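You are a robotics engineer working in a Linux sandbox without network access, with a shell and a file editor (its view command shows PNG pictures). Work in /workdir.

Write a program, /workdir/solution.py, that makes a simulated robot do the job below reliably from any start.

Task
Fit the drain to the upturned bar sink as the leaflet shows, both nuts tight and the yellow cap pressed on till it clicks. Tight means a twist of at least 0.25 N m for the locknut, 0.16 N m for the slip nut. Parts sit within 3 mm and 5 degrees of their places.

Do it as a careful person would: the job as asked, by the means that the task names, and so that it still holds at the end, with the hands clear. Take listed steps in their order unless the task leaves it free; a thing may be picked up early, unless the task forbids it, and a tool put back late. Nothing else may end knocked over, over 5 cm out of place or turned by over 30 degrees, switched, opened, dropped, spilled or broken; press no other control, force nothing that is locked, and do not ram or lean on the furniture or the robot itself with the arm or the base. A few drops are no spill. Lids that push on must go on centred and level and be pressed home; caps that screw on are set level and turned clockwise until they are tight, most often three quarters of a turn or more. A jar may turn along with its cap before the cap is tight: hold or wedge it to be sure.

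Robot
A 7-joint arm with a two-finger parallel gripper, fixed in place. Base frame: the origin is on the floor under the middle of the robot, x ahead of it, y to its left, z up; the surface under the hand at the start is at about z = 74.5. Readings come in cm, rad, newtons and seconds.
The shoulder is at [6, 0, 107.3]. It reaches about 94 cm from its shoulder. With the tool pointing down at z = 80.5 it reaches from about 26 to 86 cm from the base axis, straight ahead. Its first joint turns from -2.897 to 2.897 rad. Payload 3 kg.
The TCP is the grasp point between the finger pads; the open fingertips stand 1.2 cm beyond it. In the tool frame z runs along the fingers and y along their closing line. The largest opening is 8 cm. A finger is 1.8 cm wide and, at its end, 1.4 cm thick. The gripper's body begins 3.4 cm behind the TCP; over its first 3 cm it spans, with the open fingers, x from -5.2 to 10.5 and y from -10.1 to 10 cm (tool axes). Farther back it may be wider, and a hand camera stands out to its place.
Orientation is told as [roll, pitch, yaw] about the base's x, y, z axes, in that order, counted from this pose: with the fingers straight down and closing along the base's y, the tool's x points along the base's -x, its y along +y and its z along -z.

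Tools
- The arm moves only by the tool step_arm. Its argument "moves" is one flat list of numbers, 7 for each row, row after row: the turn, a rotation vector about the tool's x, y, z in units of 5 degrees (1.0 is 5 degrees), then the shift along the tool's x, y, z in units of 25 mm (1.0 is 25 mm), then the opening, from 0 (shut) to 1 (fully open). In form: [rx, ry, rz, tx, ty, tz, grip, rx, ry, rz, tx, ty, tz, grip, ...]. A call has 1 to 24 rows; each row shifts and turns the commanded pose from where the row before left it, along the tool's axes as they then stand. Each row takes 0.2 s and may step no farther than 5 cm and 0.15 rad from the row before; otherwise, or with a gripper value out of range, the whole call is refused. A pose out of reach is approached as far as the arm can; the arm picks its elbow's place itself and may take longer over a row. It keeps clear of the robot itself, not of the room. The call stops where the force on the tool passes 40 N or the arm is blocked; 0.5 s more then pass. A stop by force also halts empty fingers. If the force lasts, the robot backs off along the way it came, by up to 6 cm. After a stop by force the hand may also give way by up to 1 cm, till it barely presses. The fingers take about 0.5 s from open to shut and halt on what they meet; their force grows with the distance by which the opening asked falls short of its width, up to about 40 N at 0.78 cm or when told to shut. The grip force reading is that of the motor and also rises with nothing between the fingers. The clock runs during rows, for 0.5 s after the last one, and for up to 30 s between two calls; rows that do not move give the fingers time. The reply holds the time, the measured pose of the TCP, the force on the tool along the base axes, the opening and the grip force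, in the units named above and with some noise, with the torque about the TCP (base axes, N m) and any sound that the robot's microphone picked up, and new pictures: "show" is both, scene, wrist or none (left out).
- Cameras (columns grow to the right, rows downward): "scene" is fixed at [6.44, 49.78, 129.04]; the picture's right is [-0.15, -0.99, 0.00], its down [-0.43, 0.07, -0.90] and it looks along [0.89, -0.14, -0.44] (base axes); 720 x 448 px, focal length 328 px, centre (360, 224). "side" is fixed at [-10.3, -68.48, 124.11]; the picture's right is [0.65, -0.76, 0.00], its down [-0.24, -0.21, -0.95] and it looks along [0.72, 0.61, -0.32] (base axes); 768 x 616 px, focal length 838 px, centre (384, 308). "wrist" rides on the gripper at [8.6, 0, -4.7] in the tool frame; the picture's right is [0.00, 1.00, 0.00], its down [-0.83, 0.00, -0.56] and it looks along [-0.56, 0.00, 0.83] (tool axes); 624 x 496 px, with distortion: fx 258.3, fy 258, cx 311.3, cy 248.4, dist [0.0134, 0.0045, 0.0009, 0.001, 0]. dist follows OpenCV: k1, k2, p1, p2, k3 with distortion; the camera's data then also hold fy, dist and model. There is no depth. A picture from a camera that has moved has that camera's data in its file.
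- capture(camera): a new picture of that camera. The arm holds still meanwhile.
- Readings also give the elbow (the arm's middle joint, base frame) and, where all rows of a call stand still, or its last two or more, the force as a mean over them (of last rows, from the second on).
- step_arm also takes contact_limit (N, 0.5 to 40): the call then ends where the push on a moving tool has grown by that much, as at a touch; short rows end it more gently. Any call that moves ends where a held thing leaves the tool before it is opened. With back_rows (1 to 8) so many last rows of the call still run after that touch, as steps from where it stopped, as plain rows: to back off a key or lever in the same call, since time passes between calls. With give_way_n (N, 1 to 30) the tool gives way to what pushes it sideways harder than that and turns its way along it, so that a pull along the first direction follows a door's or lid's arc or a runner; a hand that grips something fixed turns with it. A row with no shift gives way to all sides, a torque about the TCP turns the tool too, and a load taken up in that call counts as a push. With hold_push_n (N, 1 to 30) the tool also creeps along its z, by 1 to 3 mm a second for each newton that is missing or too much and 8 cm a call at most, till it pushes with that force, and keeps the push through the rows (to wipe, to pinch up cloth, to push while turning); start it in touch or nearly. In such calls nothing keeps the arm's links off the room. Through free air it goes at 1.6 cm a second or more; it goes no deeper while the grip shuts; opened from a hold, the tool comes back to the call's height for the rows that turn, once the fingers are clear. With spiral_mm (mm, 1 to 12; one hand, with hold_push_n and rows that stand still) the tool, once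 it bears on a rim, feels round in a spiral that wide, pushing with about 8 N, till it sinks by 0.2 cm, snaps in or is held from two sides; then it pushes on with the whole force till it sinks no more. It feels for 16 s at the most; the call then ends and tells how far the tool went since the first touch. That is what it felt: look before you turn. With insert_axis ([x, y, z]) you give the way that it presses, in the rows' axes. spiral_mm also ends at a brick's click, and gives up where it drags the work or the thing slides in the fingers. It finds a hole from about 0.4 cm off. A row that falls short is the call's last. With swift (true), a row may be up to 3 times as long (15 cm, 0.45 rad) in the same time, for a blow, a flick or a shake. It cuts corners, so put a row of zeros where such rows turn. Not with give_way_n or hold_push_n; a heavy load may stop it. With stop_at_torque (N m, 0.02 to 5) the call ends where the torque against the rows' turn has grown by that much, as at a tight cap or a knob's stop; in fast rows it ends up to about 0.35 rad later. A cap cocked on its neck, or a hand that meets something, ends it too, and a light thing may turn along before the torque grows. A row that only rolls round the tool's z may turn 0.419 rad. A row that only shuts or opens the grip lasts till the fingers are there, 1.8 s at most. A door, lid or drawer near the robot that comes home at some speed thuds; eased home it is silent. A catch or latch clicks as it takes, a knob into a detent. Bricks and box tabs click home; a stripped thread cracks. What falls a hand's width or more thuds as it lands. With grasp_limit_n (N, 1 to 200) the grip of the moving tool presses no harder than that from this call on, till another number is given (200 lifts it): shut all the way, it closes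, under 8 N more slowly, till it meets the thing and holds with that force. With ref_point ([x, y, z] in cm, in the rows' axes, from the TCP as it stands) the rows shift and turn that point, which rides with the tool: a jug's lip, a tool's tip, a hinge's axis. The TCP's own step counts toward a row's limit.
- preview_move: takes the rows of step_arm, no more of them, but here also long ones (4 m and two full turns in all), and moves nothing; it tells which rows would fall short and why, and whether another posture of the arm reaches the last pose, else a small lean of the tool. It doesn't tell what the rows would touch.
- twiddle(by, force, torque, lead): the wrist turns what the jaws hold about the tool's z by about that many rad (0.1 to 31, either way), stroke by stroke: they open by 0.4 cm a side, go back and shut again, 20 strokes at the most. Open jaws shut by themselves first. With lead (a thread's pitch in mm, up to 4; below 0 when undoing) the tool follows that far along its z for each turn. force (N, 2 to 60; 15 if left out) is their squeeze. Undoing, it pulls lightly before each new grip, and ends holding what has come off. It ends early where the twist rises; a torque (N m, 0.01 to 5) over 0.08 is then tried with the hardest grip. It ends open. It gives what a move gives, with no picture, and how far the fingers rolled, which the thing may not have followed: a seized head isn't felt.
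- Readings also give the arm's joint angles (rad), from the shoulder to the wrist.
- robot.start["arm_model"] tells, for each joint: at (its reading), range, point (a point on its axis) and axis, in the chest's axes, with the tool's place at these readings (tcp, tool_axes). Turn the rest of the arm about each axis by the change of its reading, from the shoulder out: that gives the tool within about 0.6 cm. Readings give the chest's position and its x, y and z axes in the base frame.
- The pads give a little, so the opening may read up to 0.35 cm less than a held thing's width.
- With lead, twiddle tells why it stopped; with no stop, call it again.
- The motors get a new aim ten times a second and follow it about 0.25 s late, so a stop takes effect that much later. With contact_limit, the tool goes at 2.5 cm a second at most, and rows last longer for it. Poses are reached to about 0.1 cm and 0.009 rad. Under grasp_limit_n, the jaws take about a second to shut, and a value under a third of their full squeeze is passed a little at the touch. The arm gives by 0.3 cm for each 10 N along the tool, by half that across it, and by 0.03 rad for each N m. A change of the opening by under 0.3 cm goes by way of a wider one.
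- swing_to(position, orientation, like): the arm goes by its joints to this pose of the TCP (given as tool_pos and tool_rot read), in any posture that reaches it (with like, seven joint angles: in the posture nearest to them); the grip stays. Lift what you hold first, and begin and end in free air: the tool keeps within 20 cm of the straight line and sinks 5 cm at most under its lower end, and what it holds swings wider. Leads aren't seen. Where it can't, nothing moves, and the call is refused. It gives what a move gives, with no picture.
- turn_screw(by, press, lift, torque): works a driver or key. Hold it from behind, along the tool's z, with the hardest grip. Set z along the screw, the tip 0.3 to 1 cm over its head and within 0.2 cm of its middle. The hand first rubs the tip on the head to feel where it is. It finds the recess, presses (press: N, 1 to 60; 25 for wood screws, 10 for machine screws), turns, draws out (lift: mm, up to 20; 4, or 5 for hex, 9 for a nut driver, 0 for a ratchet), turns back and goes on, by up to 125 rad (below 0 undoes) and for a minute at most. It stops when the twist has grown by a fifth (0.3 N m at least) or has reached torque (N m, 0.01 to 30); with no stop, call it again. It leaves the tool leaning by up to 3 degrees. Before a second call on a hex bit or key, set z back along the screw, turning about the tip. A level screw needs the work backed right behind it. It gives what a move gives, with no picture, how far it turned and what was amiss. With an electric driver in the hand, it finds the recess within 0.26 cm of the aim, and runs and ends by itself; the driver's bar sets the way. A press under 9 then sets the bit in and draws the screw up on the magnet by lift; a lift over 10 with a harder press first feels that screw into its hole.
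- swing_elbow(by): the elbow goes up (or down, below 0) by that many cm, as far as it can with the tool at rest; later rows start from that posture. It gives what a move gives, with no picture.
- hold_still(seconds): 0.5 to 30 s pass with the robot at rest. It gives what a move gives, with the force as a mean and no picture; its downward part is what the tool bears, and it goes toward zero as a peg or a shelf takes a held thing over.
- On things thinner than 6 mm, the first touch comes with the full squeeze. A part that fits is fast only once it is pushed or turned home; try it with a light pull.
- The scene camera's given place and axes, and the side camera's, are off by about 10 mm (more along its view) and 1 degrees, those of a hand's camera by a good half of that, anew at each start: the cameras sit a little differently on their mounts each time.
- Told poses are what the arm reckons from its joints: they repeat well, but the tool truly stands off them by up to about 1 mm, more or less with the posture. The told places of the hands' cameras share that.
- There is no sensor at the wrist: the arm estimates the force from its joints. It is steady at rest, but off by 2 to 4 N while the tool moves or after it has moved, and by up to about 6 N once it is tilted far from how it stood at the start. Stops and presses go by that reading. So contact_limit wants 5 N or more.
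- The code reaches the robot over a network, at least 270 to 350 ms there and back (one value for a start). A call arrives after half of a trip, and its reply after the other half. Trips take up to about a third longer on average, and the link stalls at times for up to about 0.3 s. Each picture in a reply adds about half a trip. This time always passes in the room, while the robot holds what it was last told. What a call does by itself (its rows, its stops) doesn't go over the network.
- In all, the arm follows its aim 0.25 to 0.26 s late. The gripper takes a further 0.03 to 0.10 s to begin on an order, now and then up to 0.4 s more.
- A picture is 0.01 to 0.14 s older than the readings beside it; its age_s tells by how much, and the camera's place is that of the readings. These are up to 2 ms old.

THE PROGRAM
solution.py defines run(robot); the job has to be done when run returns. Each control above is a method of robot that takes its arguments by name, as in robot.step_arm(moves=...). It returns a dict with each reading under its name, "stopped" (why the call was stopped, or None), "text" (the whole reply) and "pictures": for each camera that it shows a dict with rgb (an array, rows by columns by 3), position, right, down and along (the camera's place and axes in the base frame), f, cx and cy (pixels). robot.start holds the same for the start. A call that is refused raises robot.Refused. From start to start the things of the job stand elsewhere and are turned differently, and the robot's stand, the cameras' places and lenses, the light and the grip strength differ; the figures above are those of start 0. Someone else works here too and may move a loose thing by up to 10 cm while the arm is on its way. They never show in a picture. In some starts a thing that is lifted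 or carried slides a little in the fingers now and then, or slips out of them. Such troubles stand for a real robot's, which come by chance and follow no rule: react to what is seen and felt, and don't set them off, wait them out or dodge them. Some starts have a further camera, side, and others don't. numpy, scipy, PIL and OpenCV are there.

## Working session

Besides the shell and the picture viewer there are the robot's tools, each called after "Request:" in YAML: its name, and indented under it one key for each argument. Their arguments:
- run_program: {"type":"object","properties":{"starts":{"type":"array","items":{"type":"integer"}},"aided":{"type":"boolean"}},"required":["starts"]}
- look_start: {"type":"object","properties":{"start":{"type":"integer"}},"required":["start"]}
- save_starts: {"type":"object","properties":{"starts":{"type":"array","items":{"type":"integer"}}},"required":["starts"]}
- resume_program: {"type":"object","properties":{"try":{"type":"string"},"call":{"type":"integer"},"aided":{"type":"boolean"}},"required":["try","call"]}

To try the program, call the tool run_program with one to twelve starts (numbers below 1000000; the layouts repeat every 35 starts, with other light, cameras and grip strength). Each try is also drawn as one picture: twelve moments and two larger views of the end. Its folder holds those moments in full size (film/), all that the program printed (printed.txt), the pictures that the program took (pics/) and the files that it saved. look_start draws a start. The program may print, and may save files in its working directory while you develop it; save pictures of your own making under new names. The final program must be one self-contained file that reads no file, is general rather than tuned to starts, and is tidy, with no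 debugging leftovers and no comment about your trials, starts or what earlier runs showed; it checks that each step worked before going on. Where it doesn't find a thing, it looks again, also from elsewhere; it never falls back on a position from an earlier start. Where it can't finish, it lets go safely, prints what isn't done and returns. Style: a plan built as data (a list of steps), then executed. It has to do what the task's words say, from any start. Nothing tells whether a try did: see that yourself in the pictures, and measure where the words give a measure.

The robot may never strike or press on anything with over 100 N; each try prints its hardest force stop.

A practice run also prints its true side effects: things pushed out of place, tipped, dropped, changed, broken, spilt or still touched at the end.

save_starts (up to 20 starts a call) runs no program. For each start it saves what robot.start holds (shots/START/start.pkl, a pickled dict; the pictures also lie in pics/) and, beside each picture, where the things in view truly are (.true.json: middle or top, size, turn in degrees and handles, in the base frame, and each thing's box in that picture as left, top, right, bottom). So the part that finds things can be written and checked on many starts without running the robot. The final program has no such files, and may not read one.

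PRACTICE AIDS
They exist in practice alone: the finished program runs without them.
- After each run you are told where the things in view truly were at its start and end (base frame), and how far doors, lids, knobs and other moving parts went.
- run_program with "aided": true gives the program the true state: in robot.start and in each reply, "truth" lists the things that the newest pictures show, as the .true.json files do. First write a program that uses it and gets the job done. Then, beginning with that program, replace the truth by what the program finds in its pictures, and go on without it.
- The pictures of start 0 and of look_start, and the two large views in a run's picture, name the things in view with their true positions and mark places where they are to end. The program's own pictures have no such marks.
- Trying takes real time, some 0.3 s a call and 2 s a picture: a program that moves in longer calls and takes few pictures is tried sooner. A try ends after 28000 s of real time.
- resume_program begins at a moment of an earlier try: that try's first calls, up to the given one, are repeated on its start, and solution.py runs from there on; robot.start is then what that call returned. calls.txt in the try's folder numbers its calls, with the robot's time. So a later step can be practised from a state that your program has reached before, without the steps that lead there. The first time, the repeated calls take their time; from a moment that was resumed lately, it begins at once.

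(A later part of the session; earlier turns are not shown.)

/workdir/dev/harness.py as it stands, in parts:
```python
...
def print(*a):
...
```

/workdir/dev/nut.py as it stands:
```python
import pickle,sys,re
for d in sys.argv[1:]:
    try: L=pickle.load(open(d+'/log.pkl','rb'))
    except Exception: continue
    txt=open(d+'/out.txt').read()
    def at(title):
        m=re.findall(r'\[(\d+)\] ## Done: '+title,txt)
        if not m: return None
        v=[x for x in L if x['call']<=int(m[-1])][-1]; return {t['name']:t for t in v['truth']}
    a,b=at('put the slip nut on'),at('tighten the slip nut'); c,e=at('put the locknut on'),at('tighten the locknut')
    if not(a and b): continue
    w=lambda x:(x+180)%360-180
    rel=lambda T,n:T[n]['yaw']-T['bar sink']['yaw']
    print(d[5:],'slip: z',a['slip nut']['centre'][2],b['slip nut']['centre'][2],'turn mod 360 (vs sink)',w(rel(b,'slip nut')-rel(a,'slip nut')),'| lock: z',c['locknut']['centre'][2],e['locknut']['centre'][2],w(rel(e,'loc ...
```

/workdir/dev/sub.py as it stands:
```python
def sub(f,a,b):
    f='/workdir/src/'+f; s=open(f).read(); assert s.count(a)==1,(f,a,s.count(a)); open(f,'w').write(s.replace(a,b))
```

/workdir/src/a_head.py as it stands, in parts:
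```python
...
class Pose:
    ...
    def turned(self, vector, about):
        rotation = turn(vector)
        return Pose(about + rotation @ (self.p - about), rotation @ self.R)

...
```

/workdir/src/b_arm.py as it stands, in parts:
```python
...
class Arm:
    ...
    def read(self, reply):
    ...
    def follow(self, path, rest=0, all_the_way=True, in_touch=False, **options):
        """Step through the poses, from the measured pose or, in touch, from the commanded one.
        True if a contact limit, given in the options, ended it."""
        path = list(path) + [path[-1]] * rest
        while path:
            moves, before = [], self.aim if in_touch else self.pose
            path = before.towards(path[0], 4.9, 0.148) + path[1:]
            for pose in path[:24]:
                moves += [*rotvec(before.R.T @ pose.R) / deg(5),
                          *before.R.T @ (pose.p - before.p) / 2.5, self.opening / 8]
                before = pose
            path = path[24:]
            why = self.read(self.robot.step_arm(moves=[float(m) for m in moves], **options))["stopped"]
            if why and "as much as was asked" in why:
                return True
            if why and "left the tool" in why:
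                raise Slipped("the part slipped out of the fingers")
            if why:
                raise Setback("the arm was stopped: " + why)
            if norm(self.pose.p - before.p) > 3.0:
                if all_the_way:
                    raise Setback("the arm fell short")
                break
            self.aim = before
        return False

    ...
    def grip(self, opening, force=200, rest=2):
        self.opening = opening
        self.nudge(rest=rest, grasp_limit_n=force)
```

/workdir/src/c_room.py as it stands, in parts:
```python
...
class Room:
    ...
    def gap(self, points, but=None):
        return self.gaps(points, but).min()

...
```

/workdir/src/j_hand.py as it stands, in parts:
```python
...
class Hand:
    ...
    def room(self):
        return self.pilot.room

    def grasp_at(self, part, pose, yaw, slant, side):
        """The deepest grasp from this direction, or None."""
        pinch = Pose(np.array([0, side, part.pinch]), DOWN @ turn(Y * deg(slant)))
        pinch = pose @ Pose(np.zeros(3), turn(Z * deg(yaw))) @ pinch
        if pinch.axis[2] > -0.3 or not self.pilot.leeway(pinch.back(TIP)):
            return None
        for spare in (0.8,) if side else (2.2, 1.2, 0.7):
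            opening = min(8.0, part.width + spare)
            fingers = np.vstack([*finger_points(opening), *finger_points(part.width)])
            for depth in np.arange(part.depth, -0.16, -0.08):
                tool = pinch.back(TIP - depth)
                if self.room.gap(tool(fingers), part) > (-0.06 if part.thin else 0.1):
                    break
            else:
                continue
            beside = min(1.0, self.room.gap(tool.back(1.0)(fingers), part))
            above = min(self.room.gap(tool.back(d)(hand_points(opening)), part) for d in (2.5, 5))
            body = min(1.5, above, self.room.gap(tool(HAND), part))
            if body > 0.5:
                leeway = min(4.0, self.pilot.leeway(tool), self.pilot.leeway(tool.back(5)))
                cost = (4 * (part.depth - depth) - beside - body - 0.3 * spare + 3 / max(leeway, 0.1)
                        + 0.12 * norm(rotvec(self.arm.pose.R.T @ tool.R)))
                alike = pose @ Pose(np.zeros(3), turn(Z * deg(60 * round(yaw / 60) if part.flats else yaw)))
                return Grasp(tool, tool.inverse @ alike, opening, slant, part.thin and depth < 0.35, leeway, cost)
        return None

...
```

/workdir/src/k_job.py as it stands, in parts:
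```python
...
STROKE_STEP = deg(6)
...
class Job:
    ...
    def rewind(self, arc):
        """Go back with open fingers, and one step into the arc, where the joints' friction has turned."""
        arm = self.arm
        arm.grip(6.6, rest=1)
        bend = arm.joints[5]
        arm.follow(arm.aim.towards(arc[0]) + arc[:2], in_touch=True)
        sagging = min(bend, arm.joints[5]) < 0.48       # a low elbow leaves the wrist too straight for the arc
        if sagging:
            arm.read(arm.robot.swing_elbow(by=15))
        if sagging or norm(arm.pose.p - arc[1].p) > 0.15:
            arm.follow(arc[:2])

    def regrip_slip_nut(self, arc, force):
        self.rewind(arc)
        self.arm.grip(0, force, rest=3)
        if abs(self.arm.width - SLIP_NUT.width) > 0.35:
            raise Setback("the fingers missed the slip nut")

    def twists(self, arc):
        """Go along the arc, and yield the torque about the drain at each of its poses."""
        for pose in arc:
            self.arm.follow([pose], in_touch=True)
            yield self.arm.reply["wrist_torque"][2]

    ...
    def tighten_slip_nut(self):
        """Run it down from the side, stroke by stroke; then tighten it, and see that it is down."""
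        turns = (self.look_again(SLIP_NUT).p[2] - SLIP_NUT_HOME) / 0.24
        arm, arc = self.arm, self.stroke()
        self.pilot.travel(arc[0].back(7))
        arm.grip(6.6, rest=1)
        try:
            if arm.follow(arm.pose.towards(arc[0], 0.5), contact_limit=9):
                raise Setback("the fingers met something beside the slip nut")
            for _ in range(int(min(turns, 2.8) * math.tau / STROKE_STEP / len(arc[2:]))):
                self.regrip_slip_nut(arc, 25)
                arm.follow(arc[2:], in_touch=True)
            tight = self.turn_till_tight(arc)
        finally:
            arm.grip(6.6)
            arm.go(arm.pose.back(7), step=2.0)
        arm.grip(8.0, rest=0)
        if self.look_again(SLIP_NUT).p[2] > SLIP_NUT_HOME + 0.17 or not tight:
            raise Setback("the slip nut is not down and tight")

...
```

```bash
cd /workdir/dev; python3 - <<'E'
from sub import sub
sub('k_job.py','''        """Go back with open fingers, and one step into the arc, where the joints' friction has turned."""
''','''        """Go back with open fingers, and one step into the arc, where the joints' friction has turned.
        True if the arm's posture had to be changed."""
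''')
sub('k_job.py','''            arm.follow(arc[:2])

    def regrip_slip_nut(self, arc, force):
        self.rewind(arc)
        self.arm.grip(0, force, rest=3)
''','''            arm.follow(arc[:2])
        return sagging

    def grip_slip_nut(self, force):
        self.arm.grip(0, force, rest=3)
''')
sub('k_job.py','''        self.rewind(arc)
        idle, excess = list(self.twists(arc[2:])), 0.0
        for stroke in range(math.ceil(3 * math.tau / STROKE_STEP / len(idle))):
            self.regrip_slip_nut(arc, 25 + max(0, stroke * len(idle) / 4 - 20))
''','''        idle, excess = None, 0.0
        for steps_done in range(0, round(3 * math.tau / STROKE_STEP), len(arc[2:])):
            if self.rewind(arc) or not idle:
                idle = list(self.twists(arc[2:]))
                self.rewind(arc)
            self.grip_slip_nut(25 + max(0, steps_done / 4 - 20))
''')
sub('k_job.py','''                self.regrip_slip_nut(arc, 25)
''','''                self.rewind(arc)
                self.grip_slip_nut(25)
''')
E
cd ..; dev/build; dev/mk 0 8
```

```text
2003 solution.py
0  . | 573s pics 61 noik 0 cpu 16
8  slide [  9. -18.] tail/36 laid [-10. -26.] t0 slip/48 laid [-18. -18.] t12 cap/-12 laid [ -4. -18.] t0 . | 758s pics 77 noik 0 cpu 54
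```

Request:
run_program:
  starts: [709,710,711,712,713,714,715,716,717]
  aided: true

```text
start 709: the program ran to its end; ended at 1055 s after 470 calls; force stops 0; side effects: none; picture: runs/047_start709/film.png
truly, at the start (base frame, cm): rubber gasket middle [37.1, 54.1, 76.6], turned -45.0 degrees; friction ring middle [43.8, 60.8, 76.6], turned -45.0 degrees; flanged washer middle [60.5, 15.8, 75.1], turned -38.0 degrees; tailpiece middle [72.5, 24.9, 79.9], turned 48.0 degrees; locknut middle [35.1, 69.3, 76.2], turned 180.0 degrees; slip nut middle [73.3, 13.7, 75.4], turned 160.0 degrees; test cap middle [78.2, 39.3, 76.5], turned -96.0 degrees
truly, at the end (base frame, cm): rubber gasket middle [55.8, 45.9, 86.6], turned -48.0 degrees; friction ring middle [55.8, 46.0, 86.9], turned -47.0 degrees; flanged washer middle [55.9, 46.0, 90.5], turned -39.0 degrees; tailpiece middle [56.0, 46.0, 94.4], turned 48.0 degrees; locknut middle [55.9, 45.9, 87.5], turned 170.0 degrees; slip nut middle [55.9, 45.9, 89.9], turned 161.0 degrees; test cap middle [56.0, 46.0, 98.3], turned -156.0 degrees; bar sink middle [55.9, 45.9, 82.9], turned -48.0 degrees

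start 710: the program ran to its end; ended at 1023 s after 452 calls; force stops 0; side effects: none; picture: runs/047_start710/film.png
truly, at the start (base frame, cm): rubber gasket middle [37.1, 54.1, 76.6], turned -45.0 degrees; friction ring middle [43.8, 60.8, 76.6], turned -45.0 degrees; flanged washer middle [62.6, 16.4, 75.1], turned -9.0 degrees; tailpiece middle [46.7, 31.3, 78.7], turned 40.0 degrees; locknut middle [33.7, 66.3, 76.2], turned 19.0 degrees; slip nut middle [73.4, 14.3, 75.4], turned -138.0 degrees; test cap middle [72.9, 30.6, 76.5], turned -28.0 degrees; bar sink middle [55.9, 46.0, 82.9], turned -45.0 degrees; sink jig board middle [55.9, 46.0, 75.7], turned -45.0 degrees
truly, at the end (base frame, cm): rubber gasket middle [55.9, 45.9, 86.6], turned -44.0 degrees; friction ring middle [55.9, 45.9, 86.9], turned -54.0 degrees; flanged washer middle [56.0, 45.9, 90.5], turned 4.0 degrees; tailpiece middle [56.0, 45.9, 94.4], turned 39.0 degrees; locknut middle [55.9, 45.9, 87.5], turned 5.0 degrees; slip nut middle [55.9, 45.9, 89.9], turned -140.0 degrees; test cap middle [56.0, 45.9, 98.3], turned -1.0 degrees; bar sink middle [55.9, 45.9, 82.9], turned -48.0 degrees
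truly, parts that move: blue mailer left front ear turns from 90 (shut) to 0 (open) degrees: -0 at the start, -0 to -0 on the way, -0 at the end; blue mailer right front ear turns from 90 (shut) to 0 (open) degrees: -0 at the start, -0 to -0 on the way, -0 at the end
Setback (put the locknut on): the part slipped out of the fingers

start 711: the program ran to its end; ended at 998 s after 434 calls; force stops 0; side effects: none; picture: runs/047_start711/film.png
truly, at the start (base frame, cm): rubber gasket middle [59.5, 22.0, 76.6], turned -90.0 degrees; friction ring middle [69.0, 22.0, 76.6], turned -90.0 degrees; flanged washer middle [44.2, -23.8, 75.1], turned 78.0 degrees; tailpiece middle [71.5, -17.9, 79.9], turned 127.0 degrees; locknut middle [65.2, 32.4, 76.2], turned 152.0 degrees; slip nut middle [50.5, 5.4, 75.4], turned 164.0 degrees; test cap middle [50.0, -3.7, 75.3], turned -123.0 degrees; bar sink middle [67.0, 3.0, 82.9], turned -90.0 degrees; sink jig board middle [67.0, 3.0, 75.7], turned -90.0 degrees
truly, at the end (base frame, cm): rubber gasket middle [67.0, 2.9, 86.6], turned -90.0 degrees; friction ring middle [67.0, 3.0, 86.9], turned -92.0 degrees; flanged washer middle [67.0, 3.0, 90.5], turned 78.0 degrees; tailpiece middle [67.0, 2.9, 94.4], turned 142.0 degrees; locknut middle [67.0, 3.0, 87.5], turned 138.0 degrees; slip nut middle [67.0, 3.0, 89.9], turned 166.0 degrees; test cap middle [67.0, 2.9, 98.2], turned -123.0 degrees; bar sink middle [67.0, 3.0, 82.9], turned -93.0 degrees; sink jig board middle [67.0, 3.0, 75.7], turned -90.0 degrees
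truly, parts that move: blue mailer right front ear turns from 90 (shut) to 0 (open) degrees: -0 at the start, -0 to -0 on the way, -0 at the end; blue mailer front wall turns from 90 (shut) to 0 (open) degrees: 0 at the start, 0 to 0 on the way, 0 at the end

start 712: the program ran to its end; ended at 1070 s after 454 calls; force stops 0; side effects: none; picture: runs/047_start712/film.png
truly, at the start (base frame, cm): rubber gasket middle [59.5, 12.0, 76.6], turned -90.0 degrees; friction ring middle [69.0, 12.0, 76.6], turned -90.0 degrees; flanged washer middle [52.8, -23.9, 75.9], turned -100.0 degrees; tailpiece middle [73.8, -25.4, 79.9], turned -111.0 degrees; locknut middle [63.6, 29.6, 75.0], turned 70.0 degrees; slip nut middle [49.4, -14.4, 75.4], turned 146.0 degrees; test cap middle [53.4, -37.2, 76.1], turned 86.0 degrees; bar sink middle [67.0, -7.0, 82.9], turned -90.0 degrees
truly, at the end (base frame, cm): rubber gasket middle [67.0, -7.0, 86.6], turned -79.0 degrees; friction ring middle [66.9, -7.0, 86.9], turned -93.0 degrees; flanged washer middle [67.0, -7.0, 90.5], turned -76.0 degrees; tailpiece middle [67.0, -7.0, 94.4], turned -111.0 degrees; locknut middle [67.0, -7.0, 87.5], turned 65.0 degrees; slip nut middle [67.0, -7.0, 89.9], turned 146.0 degrees; test cap middle [67.0, -7.0, 98.3], turned 52.0 degrees; bar sink middle [67.0, -7.0, 82.9], turned -93.0 degrees; sink jig board middle [67.0, -7.0, 75.7], turned -90.0 degrees
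truly, parts that move: blue mailer right front ear turns from 90 (shut) to 0 (open) degrees: -0 at the start, -0 to -0 on the way, -0 at the end; blue mailer front wall turns from 90 (shut) to 0 (open) degrees: 0 at the start, 0 to 0 on the way, 0 at the end

start 713: the program ran to its end; ended at 1119 s after 480 calls; force stops 0; side effects: none; picture: runs/047_start713/film.png
truly, at the start (base frame, cm): rubber gasket middle [59.5, 17.0, 76.6], turned -90.0 degrees; friction ring middle [69.0, 17.0, 76.6], turned -90.0 degrees; flanged washer middle [52.0, -24.4, 75.7], turned 81.0 degrees; tailpiece middle [61.2, -28.4, 79.9], turned -23.0 degrees; locknut middle [69.3, 28.4, 76.2], turned 65.0 degrees; slip nut middle [75.3, -21.5, 76.6], turned -167.0 degrees; test cap middle [70.0, -35.5, 75.3], turned -168.0 degrees
truly, at the end (base frame, cm): rubber gasket middle [67.0, -2.0, 86.6], turned -93.0 degrees; friction ring middle [66.8, -2.2, 86.9], turned -93.0 degrees; flanged washer middle [66.8, -2.1, 90.5], turned 77.0 degrees; tailpiece middle [66.8, -2.1, 94.4], turned -53.0 degrees; locknut middle [66.9, -2.1, 87.5], turned 49.0 degrees; slip nut middle [66.9, -2.1, 89.9], turned -150.0 degrees; test cap middle [66.8, -2.1, 98.3], turned -164.0 degrees; bar sink middle [66.9, -2.1, 82.9], turned -93.0 degrees; sink jig board middle [66.9, -2.1, 75.7], turned -90.0 degrees
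Setback (put the flanged washer on): the flanged washer is no longer where it was seen
Setback (stand the tailpiece on): the part slipped out of the fingers

start 714: the program ran to its end; ended at 1060 s after 451 calls; force stops 0; side effects: none; picture: runs/047_start714/film.png
truly, at the start (base frame, cm): rubber gasket middle [59.5, 12.0, 76.6], turned -90.0 degrees; friction ring middle [69.0, 12.0, 76.6], turned -90.0 degrees; flanged washer middle [44.4, -18.6, 75.1], turned 63.0 degrees; tailpiece middle [80.3, -27.6, 79.9], turned 92.0 degrees; locknut middle [58.4, 26.4, 75.7], turned 160.0 degrees; slip nut middle [61.8, -38.5, 76.4], turned -79.0 degrees; test cap middle [74.6, -39.7, 76.0], turned 165.0 degrees
truly, at the end (base frame, cm): rubber gasket middle [67.0, -7.1, 86.6], turned -92.0 degrees; friction ring middle [67.0, -7.1, 86.9], turned -93.0 degrees; flanged washer middle [66.9, -7.1, 90.5], turned 61.0 degrees; tailpiece middle [67.0, -7.1, 94.4], turned 91.0 degrees; locknut middle [66.9, -7.1, 87.5], turned 152.0 degrees; slip nut middle [66.9, -7.1, 89.9], turned -79.0 degrees; test cap middle [67.0, -7.1, 98.2], turned -167.0 degrees; bar sink middle [66.9, -7.1, 82.9], turned -93.0 degrees; sink jig board middle [66.9, -7.1, 75.7], turned -90.0 degrees

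start 715: the program ran to its end; ended at 996 s after 426 calls; force stops 0; side effects: none; picture: runs/047_start715/film.png
truly, at the start (base frame, cm): rubber gasket middle [59.5, 12.0, 76.6], turned -90.0 degrees; friction ring middle [69.0, 12.0, 76.6], turned -90.0 degrees; flanged washer middle [66.5, -23.5, 76.3], turned 1.0 degrees; tailpiece middle [49.1, -26.7, 78.7], turned 45.0 degrees; locknut middle [70.8, 21.0, 76.2], turned 167.0 degrees; slip nut middle [75.4, -28.9, 76.6], turned -12.0 degrees; test cap middle [70.5, -40.3, 75.3], turned 33.0 degrees
truly, at the end (base frame, cm): rubber gasket middle [67.1, -7.0, 86.6], turned -93.0 degrees; friction ring middle [67.0, -7.0, 86.9], turned -92.0 degrees; flanged washer middle [67.1, -7.0, 90.5], turned 1.0 degrees; tailpiece middle [67.1, -7.0, 94.4], turned 76.0 degrees; locknut middle [67.1, -7.0, 87.5], turned 155.0 degrees; slip nut middle [67.1, -7.0, 89.9], turned -1.0 degrees; test cap middle [67.1, -7.0, 98.2], turned 33.0 degrees; bar sink middle [67.1, -7.0, 82.9], turned -93.0 degrees; sink jig board middle [67.1, -7.0, 75.7], turned -90.0 degrees

start 716: the program ran to its end; ended at 1210 s after 500 calls; force stops 0; side effects: none; picture: runs/047_start716/film.png
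truly, at the start (base frame, cm): rubber gasket middle [19.4, 71.8, 76.6], turned -45.0 degrees; friction ring middle [26.2, 78.5, 76.6], turned -45.0 degrees; flanged washer middle [44.2, 39.8, 76.3], turned 66.0 degrees; tailpiece middle [48.9, 51.8, 79.9], turned -134.0 degrees; locknut middle [13.1, 52.9, 75.0], turned -60.0 degrees; slip nut middle [32.8, 44.1, 75.4], turned -64.0 degrees; test cap middle [67.5, 48.2, 76.3], turned -143.0 degrees; bar sink middle [38.2, 63.6, 82.9], turned -45.0 degrees; sink jig board middle [38.2, 63.6, 75.7], turned -45.0 degrees
truly, at the end (base frame, cm): rubber gasket middle [38.1, 63.6, 86.6], turned -47.0 degrees; friction ring middle [38.2, 63.7, 86.9], turned -23.0 degrees; flanged washer middle [38.2, 63.7, 90.5], turned 68.0 degrees; tailpiece middle [38.2, 63.8, 94.4], turned -133.0 degrees; locknut middle [38.2, 63.7, 87.5], turned -73.0 degrees; slip nut middle [38.2, 63.7, 89.9], turned -64.0 degrees; test cap middle [38.2, 63.8, 98.2], turned -133.0 degrees; bar sink middle [38.2, 63.7, 82.9], turned -48.0 degrees
truly, parts that move: blue mailer front wall turns from 90 (shut) to 0 (open) degrees: 0 at the start, 0 to 0 on the way, 0 at the end; blue mailer right front ear turns from 90 (shut) to 0 (open) degrees: -0 at the start, -0 to -0 on the way, -0 at the end
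Setback (stand the tailpiece on): the tailpiece is no longer where it was seen

start 717: the program ran to its end; ended at 1098 s after 490 calls; force stops 2, the hardest at 40 N; side effects: none; picture: runs/047_start717/film.png
truly, at the start (base frame, cm): rubber gasket middle [59.5, 17.0, 76.6], turned -90.0 degrees; friction ring middle [69.0, 17.0, 76.6], turned -90.0 degrees; flanged washer middle [63.9, -27.3, 76.3], turned 39.0 degrees; tailpiece middle [77.4, -23.3, 79.9], turned 149.0 degrees; locknut middle [56.2, 27.0, 76.2], turned 7.0 degrees; slip nut middle [78.7, -31.6, 76.6], turned -166.0 degrees; test cap middle [59.0, -19.9, 76.5], turned 54.0 degrees
truly, at the end (base frame, cm): rubber gasket middle [67.0, -2.0, 86.6], turned -95.0 degrees; flanged washer middle [66.9, -2.0, 90.5], turned 9.0 degrees; tailpiece middle [66.9, -1.9, 94.4], turned 146.0 degrees; locknut middle [66.9, -2.0, 87.5], turned -10.0 degrees; slip nut middle [66.9, -2.0, 89.9], turned -150.0 degrees; test cap middle [66.9, -1.9, 98.3], turned 53.0 degrees; bar sink middle [66.9, -2.0, 82.9], turned -93.0 degrees; sink jig board middle [66.9, -2.0, 75.7], turned -90.0 degrees
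Setback (put the rubber gasket on): the arm was stopped: stopped in row 5: the force on the tool passed its limit at 40 N (the readings are from after the stop); the commanded pose is now the measured one
Setback (put the rubber gasket on): the arm was stopped: stopped in row 5: the force on the tool passed its limit at 40 N (the readings are from after the stop); the commanded pose is now the measured one
```

```bash
cd /workdir; dev/brief runs/047_start* | sed -E 's/ [a-z]+\.[a-z]+:[0-9]+( |$)/ /g; s/ [a-z]+\.[a-z]+:[0-9]+( |$)/ /g'; python3 dev/nut.py runs/047_start*; W=150 dev/sec 047_start717 "have the cap" "put the rubber" all | head -50
```

```text
047_start709 put.rubb:49 tig.lock:21 tig.slip:130 END sim 1055 s, cpu 120 s, pics 76
047_start710 put.fric:33 put.lock:54(lock !the_part_slipped_out_of_the_ ? lock) put.slip:31 tak.clea:1 END sim 1023 s, cpu 119 s, pics 75
047_start711 put.fric:30 sta.tail:31 pre.clic:19 END sim 997 s, cpu 114 s, pics 70
047_start712 hav.gask:16 put.lock:35(? lock) put.flan:47(wash/12 wash) put.cap:35 END sim 1070 s, cpu 139 s, pics 77
047_start713 hav.gask:19 put.flan:46(wash/12 !the_flanged_washer_is_no_lon ? wash) sta.tail:48(tail !the_part_slipped_out_of_the_ tail) pre.clic:11 END sim 1119 s, cpu 150 s, pics 83
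047_start714 put.rubb:53 put.flan:32 put.cap:27 END sim 1060 s, cpu 119 s, pics 73
047_start715 put.fric:30 sta.tail:30 pre.clic:15 END sim 996 s, cpu 134 s, pics 70
047_start716 put.rubb:53 put.fric:56(ring/-24 rings) sta.tail:51(tail/72 !the_tailpiece_is_no_longer_w ? tail) pre.clic:18 END sim 1210 s, cpu 134 s, pics 84
047_start717 put.rubb:77(gask/0.0s gask/0.0 !the_arm_was_stopped:_stopped gask/0.0 !the_arm_was_stopped:_stopped gask/0.0) tig.lock:21 tig.slip:124 END sim 1098 s, cpu 122 s, pics 75
047_start709 slip: z 90.6 89.9 turn mod 360 (vs sink) 0.0 | lock: z 88.4 87.5 -7.0 | sink -47.0 -48.0 strokes 16
047_start710 slip: z 90.6 89.9 turn mod 360 (vs sink) 0.0 | lock: z 88.4 87.5 -8.0 | sink -48.0 -48.0 strokes 16
047_start711 slip: z 90.6 89.9 turn mod 360 (vs sink) 0.0 | lock: z 88.4 87.5 -9.0 | sink -93.0 -93.0 strokes 16
047_start712 slip: z 90.6 89.9 turn mod 360 (vs sink) 0.0 | lock: z 88.4 87.5 -7.0 | sink -93.0 -93.0 strokes 16
047_start713 slip: z 90.6 89.9 turn mod 360 (vs sink) 0.0 | lock: z 88.4 87.5 -8.0 | sink -93.0 -93.0 strokes 16
047_start714 slip: z 90.6 89.9 turn mod 360 (vs sink) 0.0 | lock: z 88.4 87.5 -10.0 | sink -93.0 -93.0 strokes 16
047_start715 slip: z 90.6 89.9 turn mod 360 (vs sink) 0.0 | lock: z 88.4 87.5 -6.0 | sink -93.0 -93.0 strokes 16
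047_start716 slip: z 90.6 89.9 turn mod 360 (vs sink) 0.0 | lock: z 88.4 87.5 -10.0 | sink -48.0 -48.0 strokes 17
047_start717 slip: z 90.6 89.9 turn mod 360 (vs sink) 0.0 | lock: z 88.4 87.5 -7.0 | sink -93.0 -93.0 strokes 16
[29] ## Done: have the cap within reach
[34] inspect rubber gasket q 0.81 [59.56, 17.01, 76.61] tilt 0.7 ERR [0.06, 0.01, 0.01] truetilt 0
[34] take rubber gasket [61.38, 18.84, 77.82] slant 0.0 shallow True open 1.4 tooltilt 1
[36]   . [61.39, 18.89, 82.84] F [0.9, 0.9, -1.1] Tz 0.14 w 1.36
[42] recheck q 0.81 [61.38, 18.82, 77.82]
[43]   . [61.46, 18.89, 77.88] F [0.0, 0.5, 0.4] Tz 0.04 w 1.36 TOUCH
[45]   . [61.41, 18.8, 77.89] F [0.1, 1.5, 2.0] Tz -0.06 w 0.57
[48] let go rubber gasket foot [56.78, 19.81, 76.37]
[49]   . [58.61, 21.65, 77.8] F [2.3, 1.5, -2.8] Tz 0.12 w 1.59
[52]   . [58.59, 21.69, 82.81] F [1.7, 1.7, -0.2] Tz -0.03 w 7.98
[56] inspect rubber gasket q 0.86 [56.8, 19.83, 76.33] tilt 10.6 ERR [0.1, -0.07, -0.07] truetilt 11
[56] take rubber gasket [58.55, 21.73, 76.98] slant 0.0 shallow False open 1.4 tooltilt 11
[58]   . [57.92, 22.34, 81.86] F [1.8, -0.8, -0.2] Tz -0.07 w 1.4
[61] recheck q 0.82 [58.55, 21.72, 76.98]
[62]   . [58.52, 21.68, 77.07] F [0.6, 1.8, 0.8] Tz -0.1 w 1.4 row 5: the force on the tool passed its limit at 40 N (the readings are from after the 
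[62] ## Setback (put the rubber gasket on): the arm was stopped: row 5: the force on the tool passed its limit at 40 N (the readings are from after th
```

```bash
cd /workdir; grep -h "take rubber gasket.*shallow False" runs/04[0167]_start*/out.txt | sed -E 's/.*\[[0-9.-]+, [0-9.-]+, ([0-9.]+)\].*tooltilt ([0-9]+)/\1 \2/' | sort | uniq -c | tr '\n' ';'; echo; python3 - <<'E'
import glob,re
for f in sorted(glob.glob('runs/04[0167]_start*/out.txt')):
    t=open(f).read()
    for m in re.finditer(r'take rubber gasket \[.*?, ([\d.]+)\] slant 0.0 shallow False(.*?)(w 0\.[3-7]\d*\n)',t,re.S):
        seg=m.group(2)
        if 'TOUCH' in seg or 'passed its' in seg: print(f[5:17],m.group(1),re.findall(r', ([\d.]+)\] F[^\n]*(TOUCH|passed)',seg))
E
```

```text
      1 76.97 11;      1 76.98 10;      5 76.98 11;      5 76.99 11;      1 77.0 10;      3 77.0 11;      3 77.01 11;      2 77.02 11;      2 77.03 11;      2 77.04 11;      1 77.06 11;      1 77.07 10;      3 77.07 11;      4 77.08 11;      1 77.09 11;      1 77.1 11;      1 77.12 11;      1 77.13 10;
041_start64/ 76.98 [('77.07', 'TOUCH')]
046_start700 77.12 [('77.2', 'TOUCH')]
046_start701 77.08 [('77.16', 'TOUCH')]
046_start703 77.07 [('77.1', 'TOUCH')]
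046_start704 77.08 [('77.66', 'TOUCH'), ('77.66', 'TOUCH'), ('77.65', 'TOUCH')]
046_start705 77.03 [('77.11', 'TOUCH')]
047_start711 77.08 [('77.19', 'TOUCH')]
047_start717 76.98 [('77.07', 'passed'), ('77.09', 'passed')]
```

```bash
cd /workdir/dev; python3 - <<'E'
from sub import sub
sub('j_hand.py','''                if self.room.gap(tool(fingers), part) > (-0.06 if part.thin else 0.1):
                    break
''','''                shallow = part.thin and depth < 0.35
                if self.room.gap(tool(fingers), part) > (-0.06 if shallow else 0.03 if part.thin else 0.1):
                    break
''')
sub('j_hand.py','''opening, slant, part.thin and depth < 0.35, leeway, cost)''','''opening, slant, shallow, leeway, cost)''')
sub('b_arm.py','''            if why and "as much as was asked" in why:
''','''            if why and "contact_limit" in options and "the force on the tool" in why:
''')
E
cd ..; dev/build; dev/mk 0 4 8 16 0:3 5:11 9:12 12:13
```

```text
2004 solution.py
0  . | 573s pics 61 noik 0 cpu 20
0:3 <friction ring [-0. 26. 76.] t0> gasks gask frics lock wash tail slip cap | 573s pics 61 noik 0 cpu 20
4  slip/24 laid [ -2. -18.] t0 gasks gask frics lock wash tail slip cap | 587s pics 65 noik 0 cpu 20
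5:11 <tailpiece [-9. -9. 88.] t90> cap/12 laid [ -2. -26.] t0 gasks gask fric lock wash tail/60 laid [-10. -18.] t0 tail slip cap | 639s pics 69 noik 0 cpu 21
8  slide [  9. -18.] tail/36 laid [-10. -26.] t0 slip/48 laid [-18. -18.] t12 cap/-12 laid [ -4. -18.] t0 . | 758s pics 77 noik 0 cpu 68
9:12 <yellow cap [-11. -23.  77.] t180> ./156 laid [-10. -24.] t108 cap/-36 laid [-10. -26.] t12 cap | 632s pics 69 noik 0 cpu 23
12:13 <friction ring [ 4. 23. 76.] t8> gasks gask fric lock wash/12 laid [-10. -18.] t0 wash tail slip cap | 596s pics 65 noik 0 cpu 20
16  cap/12 laid [ -0. -26.] t0 gasks gask fric/24 laid [-18.  20.] t0 frics lock wash tail slip cap | 618s pics 69 noik 0 cpu 22
```

Request:
run_program:
  starts: [718,719,720,721,722,723,724,725,726]
  aided: true

```text
start 718: the program ran to its end; ended at 1079 s after 466 calls; force stops 0; side effects: none; picture: runs/048_start718/film.png
truly, at the start (base frame, cm): rubber gasket middle [33.6, 57.6, 76.6], turned -45.0 degrees; friction ring middle [40.3, 64.3, 76.6], turned -45.0 degrees; flanged washer middle [57.7, 15.2, 75.1], turned 168.0 degrees; tailpiece middle [64.1, 30.0, 79.9], turned -135.0 degrees; locknut middle [46.0, 71.6, 76.2], turned 96.0 degrees; slip nut middle [56.3, 24.9, 76.2], turned 0.0 degrees; test cap middle [73.9, 43.3, 76.5], turned 118.0 degrees
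truly, at the end (base frame, cm): rubber gasket middle [52.4, 49.4, 86.6], turned -49.0 degrees; friction ring middle [52.4, 49.5, 86.9], turned -48.0 degrees; flanged washer middle [52.4, 49.4, 90.5], turned 167.0 degrees; tailpiece middle [52.4, 49.5, 94.4], turned -135.0 degrees; locknut middle [52.4, 49.5, 87.5], turned 80.0 degrees; slip nut middle [52.4, 49.5, 89.9], turned -14.0 degrees; test cap middle [52.4, 49.5, 98.3], turned 42.0 degrees; bar sink middle [52.4, 49.5, 82.9], turned -48.0 degrees
truly, parts that move: blue mailer left front ear turns from 90 (shut) to 0 (open) degrees: -0 at the start, -0 to -0 on the way, -0 at the end; blue mailer right front ear turns from 90 (shut) to 0 (open) degrees: -0 at the start, -0 to -0 on the way, -0 at the end

start 719: the program ran to its end; ended at 1151 s after 491 calls; force stops 0; side effects: none; picture: runs/048_start719/film.png
truly, at the start (base frame, cm): rubber gasket middle [33.6, 57.6, 76.6], turned -45.0 degrees; friction ring middle [40.3, 64.3, 76.6], turned -45.0 degrees; flanged washer middle [44.2, 35.4, 75.1], turned 73.0 degrees; tailpiece middle [73.8, 32.0, 79.9], turned 131.0 degrees; locknut middle [25.2, 64.1, 76.2], turned 148.0 degrees; slip nut middle [78.7, 37.5, 76.6], turned -40.0 degrees; test cap middle [60.7, 31.4, 76.5], turned 46.0 degrees; bar sink middle [52.3, 49.5, 82.9], turned -45.0 degrees; sink jig board middle [52.3, 49.5, 75.7], turned -45.0 degrees
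truly, at the end (base frame, cm): rubber gasket middle [52.4, 49.5, 86.6], turned -48.0 degrees; friction ring middle [52.5, 49.4, 86.9], turned -48.0 degrees; flanged washer middle [52.4, 49.4, 90.5], turned 72.0 degrees; tailpiece middle [52.4, 49.5, 94.4], turned 130.0 degrees; locknut middle [52.4, 49.4, 87.5], turned 141.0 degrees; slip nut middle [52.4, 49.4, 89.9], turned -27.0 degrees; test cap middle [52.4, 49.5, 98.2], turned 47.0 degrees; bar sink middle [52.4, 49.4, 82.9], turned -48.0 degrees
truly, parts that move: blue mailer front wall turns from 90 (shut) to 0 (open) degrees: 0 at the start, 0 to 0 on the way, 0 at the end; blue mailer right front ear turns from 90 (shut) to 0 (open) degrees: -0 at the start, -0 to -0 on the way, -0 at the end

start 720: the program ran to its end; ended at 1073 s after 488 calls; force stops 0; side effects: none; picture: runs/048_start720/film.png
truly, at the start (base frame, cm): rubber gasket middle [33.6, 64.7, 76.6], turned -45.0 degrees; friction ring middle [40.3, 71.4, 76.6], turned -45.0 degrees; flanged washer middle [70.4, 28.9, 75.7], turned -124.0 degrees; tailpiece middle [33.3, 49.4, 78.7], turned 29.0 degrees; locknut middle [24.6, 75.3, 75.8], turned 57.0 degrees; slip nut middle [55.4, 31.3, 76.0], turned -20.0 degrees; test cap middle [82.9, 43.7, 76.2], turned 67.0 degrees
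truly, at the end (base frame, cm): rubber gasket middle [52.3, 56.6, 86.6], turned -47.0 degrees; friction ring middle [52.3, 56.5, 86.9], turned -48.0 degrees; flanged washer middle [52.4, 56.5, 90.5], turned -121.0 degrees; tailpiece middle [52.4, 56.6, 94.4], turned 28.0 degrees; locknut middle [52.3, 56.5, 87.5], turned 50.0 degrees; slip nut middle [52.3, 56.5, 89.9], turned -19.0 degrees; test cap middle [52.4, 56.6, 98.2], turned 128.0 degrees; bar sink middle [52.3, 56.5, 82.9], turned -48.0 degrees

start 721: the program ran to its end; ended at 1060 s after 457 calls; force stops 0; side effects: none; picture: runs/048_start721/film.png
truly, at the start (base frame, cm): rubber gasket middle [54.5, 12.0, 76.6], turned -90.0 degrees; friction ring middle [64.0, 12.0, 76.6], turned -90.0 degrees; flanged washer middle [57.2, -27.3, 76.3], turned -70.0 degrees; tailpiece middle [46.2, -31.4, 78.7], turned -109.0 degrees; locknut middle [56.9, 32.6, 75.0], turned -135.0 degrees; slip nut middle [64.6, -26.5, 76.6], turned -167.0 degrees; test cap middle [43.8, -17.7, 75.3], turned 70.0 degrees; bar sink middle [62.0, -7.0, 82.9], turned -90.0 degrees
truly, at the end (base frame, cm): rubber gasket middle [62.0, -7.1, 86.6], turned -91.0 degrees; flanged washer middle [62.0, -7.0, 90.5], turned -39.0 degrees; tailpiece middle [62.0, -7.1, 94.4], turned -80.0 degrees; locknut middle [62.0, -7.0, 87.5], turned -145.0 degrees; slip nut middle [62.0, -7.0, 89.9], turned -167.0 degrees; test cap middle [62.1, -7.1, 98.3], turned 70.0 degrees; bar sink middle [62.0, -7.0, 82.9], turned -93.0 degrees; sink jig board middle [62.0, -7.0, 75.7], turned -90.0 degrees

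start 722: the program ran to its end; ended at 1068 s after 467 calls; force stops 0; side effects: none; picture: runs/048_start722/film.png
truly, at the start (base frame, cm): rubber gasket middle [33.6, 57.6, 76.6], turned -45.0 degrees; friction ring middle [40.3, 64.3, 76.6], turned -45.0 degrees; flanged washer middle [46.7, 28.3, 75.1], turned -18.0 degrees; tailpiece middle [58.1, 33.4, 79.9], turned 58.0 degrees; locknut middle [22.8, 62.7, 76.1], turned -161.0 degrees; slip nut middle [40.7, 37.1, 75.4], turned 17.0 degrees; test cap middle [63.9, 38.3, 76.5], turned 95.0 degrees
truly, at the end (base frame, cm): rubber gasket middle [52.3, 49.6, 86.6], turned -48.0 degrees; flanged washer middle [52.4, 49.6, 90.5], turned -18.0 degrees; tailpiece middle [52.4, 49.5, 94.4], turned 57.0 degrees; locknut middle [52.4, 49.5, 87.5], turned -176.0 degrees; slip nut middle [52.4, 49.5, 89.9], turned 16.0 degrees; test cap middle [52.4, 49.5, 98.2], turned 95.0 degrees; bar sink middle [52.4, 49.5, 82.9], turned -48.0 degrees

start 723: the program ran to its end; ended at 1055 s after 465 calls; force stops 0; side effects: none; picture: runs/048_start723/film.png
truly, at the start (base frame, cm): rubber gasket middle [59.5, 12.0, 76.6], turned -90.0 degrees; friction ring middle [69.0, 12.0, 76.6], turned -90.0 degrees; flanged washer middle [50.3, -42.0, 75.1], turned -83.0 degrees; tailpiece middle [73.4, -37.5, 79.9], turned -110.0 degrees; locknut middle [71.5, 20.6, 76.2], turned -23.0 degrees; slip nut middle [49.5, -12.0, 75.4], turned 165.0 degrees; test cap middle [78.4, -25.3, 76.5], turned -80.0 degrees; bar sink middle [67.0, -7.0, 82.9], turned -90.0 degrees
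truly, at the end (base frame, cm): rubber gasket middle [67.2, -7.1, 86.6], turned -95.0 degrees; friction ring middle [67.0, -7.1, 86.9], turned -92.0 degrees; flanged washer middle [67.1, -7.0, 90.5], turned -82.0 degrees; tailpiece middle [67.1, -7.0, 94.4], turned -109.0 degrees; locknut middle [67.1, -7.0, 87.5], turned -40.0 degrees; slip nut middle [67.1, -7.0, 89.9], turned 169.0 degrees; test cap middle [67.1, -7.0, 98.2], turned -110.0 degrees; bar sink middle [67.1, -7.0, 82.9], turned -93.0 degrees; sink jig board middle [67.1, -7.0, 75.7], turned -90.0 degrees
truly, parts that move: blue mailer left front ear turns from 90 (shut) to 0 (open) degrees: -0 at the start, -0 to -0 on the way, -0 at the end; blue mailer front wall turns from 90 (shut) to 0 (open) degrees: 0 at the start, 0 to 0 on the way, 0 at the end

start 724: the program ran to its end; ended at 1080 s after 471 calls; force stops 0; side effects: none; picture: runs/048_start724/film.png
truly, at the start (base frame, cm): rubber gasket middle [33.6, 64.7, 76.6], turned -45.0 degrees; friction ring middle [40.3, 71.4, 76.6], turned -45.0 degrees; flanged washer middle [66.1, 47.2, 76.3], turned 78.0 degrees; tailpiece middle [42.6, 41.8, 78.7], turned 80.0 degrees; locknut middle [27.4, 74.5, 76.2], turned -151.0 degrees; slip nut middle [61.5, 28.7, 76.6], turned -78.0 degrees; test cap middle [79.9, 41.2, 76.5], turned -124.0 degrees
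truly, at the end (base frame, cm): rubber gasket middle [52.4, 56.5, 86.6], turned -47.0 degrees; friction ring middle [52.3, 56.3, 86.9], turned -48.0 degrees; flanged washer middle [52.3, 56.4, 90.5], turned 74.0 degrees; tailpiece middle [52.3, 56.4, 94.4], turned 80.0 degrees; locknut middle [52.3, 56.4, 87.5], turned -161.0 degrees; slip nut middle [52.3, 56.4, 89.9], turned -77.0 degrees; test cap middle [52.3, 56.4, 98.2], turned -108.0 degrees; bar sink middle [52.3, 56.4, 82.9], turned -48.0 degrees
truly, parts that move: blue mailer left front ear turns from 90 (shut) to 0 (open) degrees: -0 at the start, -0 to -0 on the way, -0 at the end; blue mailer right front ear turns from 90 (shut) to 0 (open) degrees: -0 at the start, -0 to -0 on the way, -0 at the end

start 725: the program ran to its end; ended at 1085 s after 471 calls; force stops 0; side effects: none; picture: runs/048_start725/film.png
truly, at the start (base frame, cm): rubber gasket middle [30.1, 61.2, 76.6], turned -45.0 degrees; friction ring middle [36.8, 67.9, 76.6], turned -45.0 degrees; flanged washer middle [39.7, 39.6, 75.1], turned 91.0 degrees; tailpiece middle [75.6, 32.5, 78.7], turned -75.0 degrees; locknut middle [20.8, 42.6, 75.0], turned -46.0 degrees; slip nut middle [66.8, 30.4, 76.6], turned -50.0 degrees; test cap middle [63.4, 45.1, 76.5], turned 118.0 degrees; bar sink middle [48.8, 53.0, 82.9], turned -45.0 degrees
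truly, at the end (base frame, cm): rubber gasket middle [48.7, 52.9, 86.6], turned -49.0 degrees; flanged washer middle [48.9, 53.0, 90.5], turned 90.0 degrees; tailpiece middle [48.9, 53.0, 94.4], turned -75.0 degrees; locknut middle [48.8, 52.9, 87.5], turned -76.0 degrees; slip nut middle [48.8, 52.9, 89.9], turned -51.0 degrees; test cap middle [48.8, 53.0, 98.3], turned 120.0 degrees; bar sink middle [48.8, 52.9, 82.9], turned -48.0 degrees

start 726: the program ran to its end; ended at 998 s after 429 calls; force stops 0; side effects: none; picture: runs/048_start726/film.png
truly, at the start (base frame, cm): rubber gasket middle [59.5, 27.0, 76.6], turned -90.0 degrees; friction ring middle [69.0, 27.0, 76.6], turned -90.0 degrees; flanged washer middle [68.8, -23.6, 75.9], turned -17.0 degrees; tailpiece middle [49.0, -2.2, 78.7], turned 74.0 degrees; locknut middle [68.9, 46.0, 75.0], turned -78.0 degrees; slip nut middle [65.1, -11.2, 76.6], turned -64.0 degrees; test cap middle [51.4, -16.8, 75.3], turned 67.0 degrees; bar sink middle [67.0, 8.0, 82.9], turned -90.0 degrees; sink jig board middle [67.0, 8.0, 75.7], turned -90.0 degrees
truly, at the end (base frame, cm): rubber gasket middle [67.0, 8.0, 86.6], turned -93.0 degrees; friction ring middle [67.1, 8.1, 86.9], turned -93.0 degrees; flanged washer middle [67.1, 8.0, 90.5], turned -17.0 degrees; tailpiece middle [67.1, 8.0, 94.4], turned 73.0 degrees; locknut middle [67.1, 8.0, 87.5], turned -85.0 degrees; slip nut middle [67.1, 8.0, 89.9], turned -19.0 degrees; test cap middle [67.2, 8.1, 98.3], turned 72.0 degrees; bar sink middle [67.1, 8.0, 82.9], turned -92.0 degrees; sink jig board middle [67.1, 8.0, 75.7], turned -90.0 degrees
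```

```bash
cd /workdir; ls; ls runs | tail -12; dev/brief runs/048_start* | head -150
```

```text
dev
pics
runs
shots
solution.py
src
start0
047_start715
047_start716
047_start717
048_start718
048_start719
048_start720
048_start721
048_start722
048_start723
048_start724
048_start725
048_start726
048_start718 fin.sink:16 fin.part:12 hav.cap:26 put.rubb:46 put.fric:31 put.lock:52(lock/12 lock) tig.lock:20 put.flan:32 sta.tail:28 put.slip:32 tig.slip:127 put.cap:30 pre.clic:13 tak.clea:1 END sim 1079 s, cpu 155 s, pics 77
048_start719 fin.sink:16 fin.part:12 hav.slip:50(tail nut/12) put.rubb:48 put.fric:29 put.lock:32 tig.lock:19 put.flan:57(wash/-12 wash) sta.tail:32 put.slip:29 tig.slip:121 put.cap:26 pre.clic:19 tak.clea:1 END sim 1151 s, cpu 143 s, pics 83
048_start720 fin.sink:16 fin.part:12 hav.cap:25 put.rubb:52 put.fric:32 put.lock:56(lock/12 lock) tig.lock:23 put.flan:30 sta.tail:30 put.slip:28 tig.slip:140 put.cap:26 pre.clic:17 tak.clea:1 END sim 1073 s, cpu 158 s, pics 77
048_start721 fin.sink:18 fin.part:13 put.rubb:56 hav.gask:19 put.fric:31 put.lock:32 tig.lock:24 put.flan:31 sta.tail:34 put.slip:29 tig.slip:121 put.cap:33 pre.clic:15 tak.clea:1 END sim 1060 s, cpu 136 s, pics 73
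048_start722 fin.sink:16 fin.part:12 put.rubb:50 hav.gask:17 put.fric:34 put.lock:30 tig.lock:23 put.flan:28 sta.tail:25 put.slip:30 tig.slip:151 put.cap:34 pre.clic:16 tak.clea:1 END sim 1067 s, cpu 133 s, pics 72
048_start723 fin.sink:18 fin.part:13 hav.cap:25 put.rubb:49 hav.gask:17 put.fric:30 put.lock:28 tig.lock:23 put.flan:28 sta.tail:29 put.slip:32 tig.slip:123 put.cap:32 pre.clic:17 tak.clea:1 END sim 1054 s, cpu 135 s, pics 77
048_start724 fin.sink:16 fin.part:12 hav.cap:22 put.rubb:47 put.fric:33 put.lock:30 tig.lock:23 put.flan:31 sta.tail:27 put.slip:28 tig.slip:149 put.cap:33 pre.clic:18 tak.clea:2 END sim 1080 s, cpu 134 s, pics 74
048_start725 fin.sink:16 fin.part:12 hav.cap:26 put.rubb:46 put.fric:31 put.lock:28 tig.lock:23 put.flan:54(wash/-12 wash) sta.tail:32 put.slip:31 tig.slip:126 put.cap:30 pre.clic:15 tak.clea:1 END sim 1084 s, cpu 159 s, pics 77
048_start726 fin.sink:18 fin.part:12 put.rubb:54 hav.gask:19 put.fric:28 put.lock:32 tig.lock:19 put.flan:31 sta.tail:32 put.slip:30 tig.slip:109 put.cap:32 pre.clic:11 tak.clea:2 END sim 998 s, cpu 134 s, pics 73
```

```bash
cd /workdir; python3 dev/nut.py runs/048_start*; wc -l src/*.py; cat dev/build
```

```text
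048_start718 slip: z 90.6 89.9 turn mod 360 (vs sink) 0.0 | lock: z 88.4 87.5 -7.0 | sink -48.0 -48.0 strokes 16
048_start719 slip: z 90.6 89.9 turn mod 360 (vs sink) 0.0 | lock: z 88.4 87.5 -7.0 | sink -47.0 -48.0 strokes 16
048_start720 slip: z 90.6 89.9 turn mod 360 (vs sink) 0.0 | lock: z 88.4 87.5 -7.0 | sink -48.0 -48.0 strokes 19
048_start721 slip: z 90.6 89.9 turn mod 360 (vs sink) 0.0 | lock: z 88.4 87.5 -7.0 | sink -93.0 -93.0 strokes 16
048_start722 slip: z 90.6 89.9 turn mod 360 (vs sink) 0.0 | lock: z 88.4 87.5 -8.0 | sink -48.0 -48.0 strokes 16
048_start723 slip: z 90.6 89.9 turn mod 360 (vs sink) 0.0 | lock: z 88.4 87.5 -8.0 | sink -93.0 -93.0 strokes 16
048_start724 slip: z 90.6 89.9 turn mod 360 (vs sink) 0.0 | lock: z 88.4 87.5 -8.0 | sink -48.0 -48.0 strokes 20
048_start725 slip: z 90.6 89.9 turn mod 360 (vs sink) 0.0 | lock: z 88.4 87.5 -27.0 | sink -48.0 -48.0 strokes 16
048_start726 slip: z 90.6 89.9 turn mod 360 (vs sink) 41.0 | lock: z 88.4 87.5 -7.0 | sink -93.0 -92.0 strokes 15
  124 src/a_head.py
  158 src/b_arm.py
   92 src/c_room.py
   98 src/d_view.py
  143 src/e_shape.py
  110 src/f_parts.py
  194 src/g_find.py
  132 src/h_pilot.py
  155 src/i_scout.py
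  318 src/j_hand.py
  380 src/k_job.py
 1904 total
#!/bin/bash
# dev/build [final|extra files]: concatenate src into solution.py, with the harness unless "final"
cd /workdir; if [ "$1" = final ]; then cat src/*.py > solution.py; else cat src/*.py dev/harness.py "$@" > solution.py; fi; python3 -m py_compile solution.py && wc -l solution.py; rm -rf __pycache__
```

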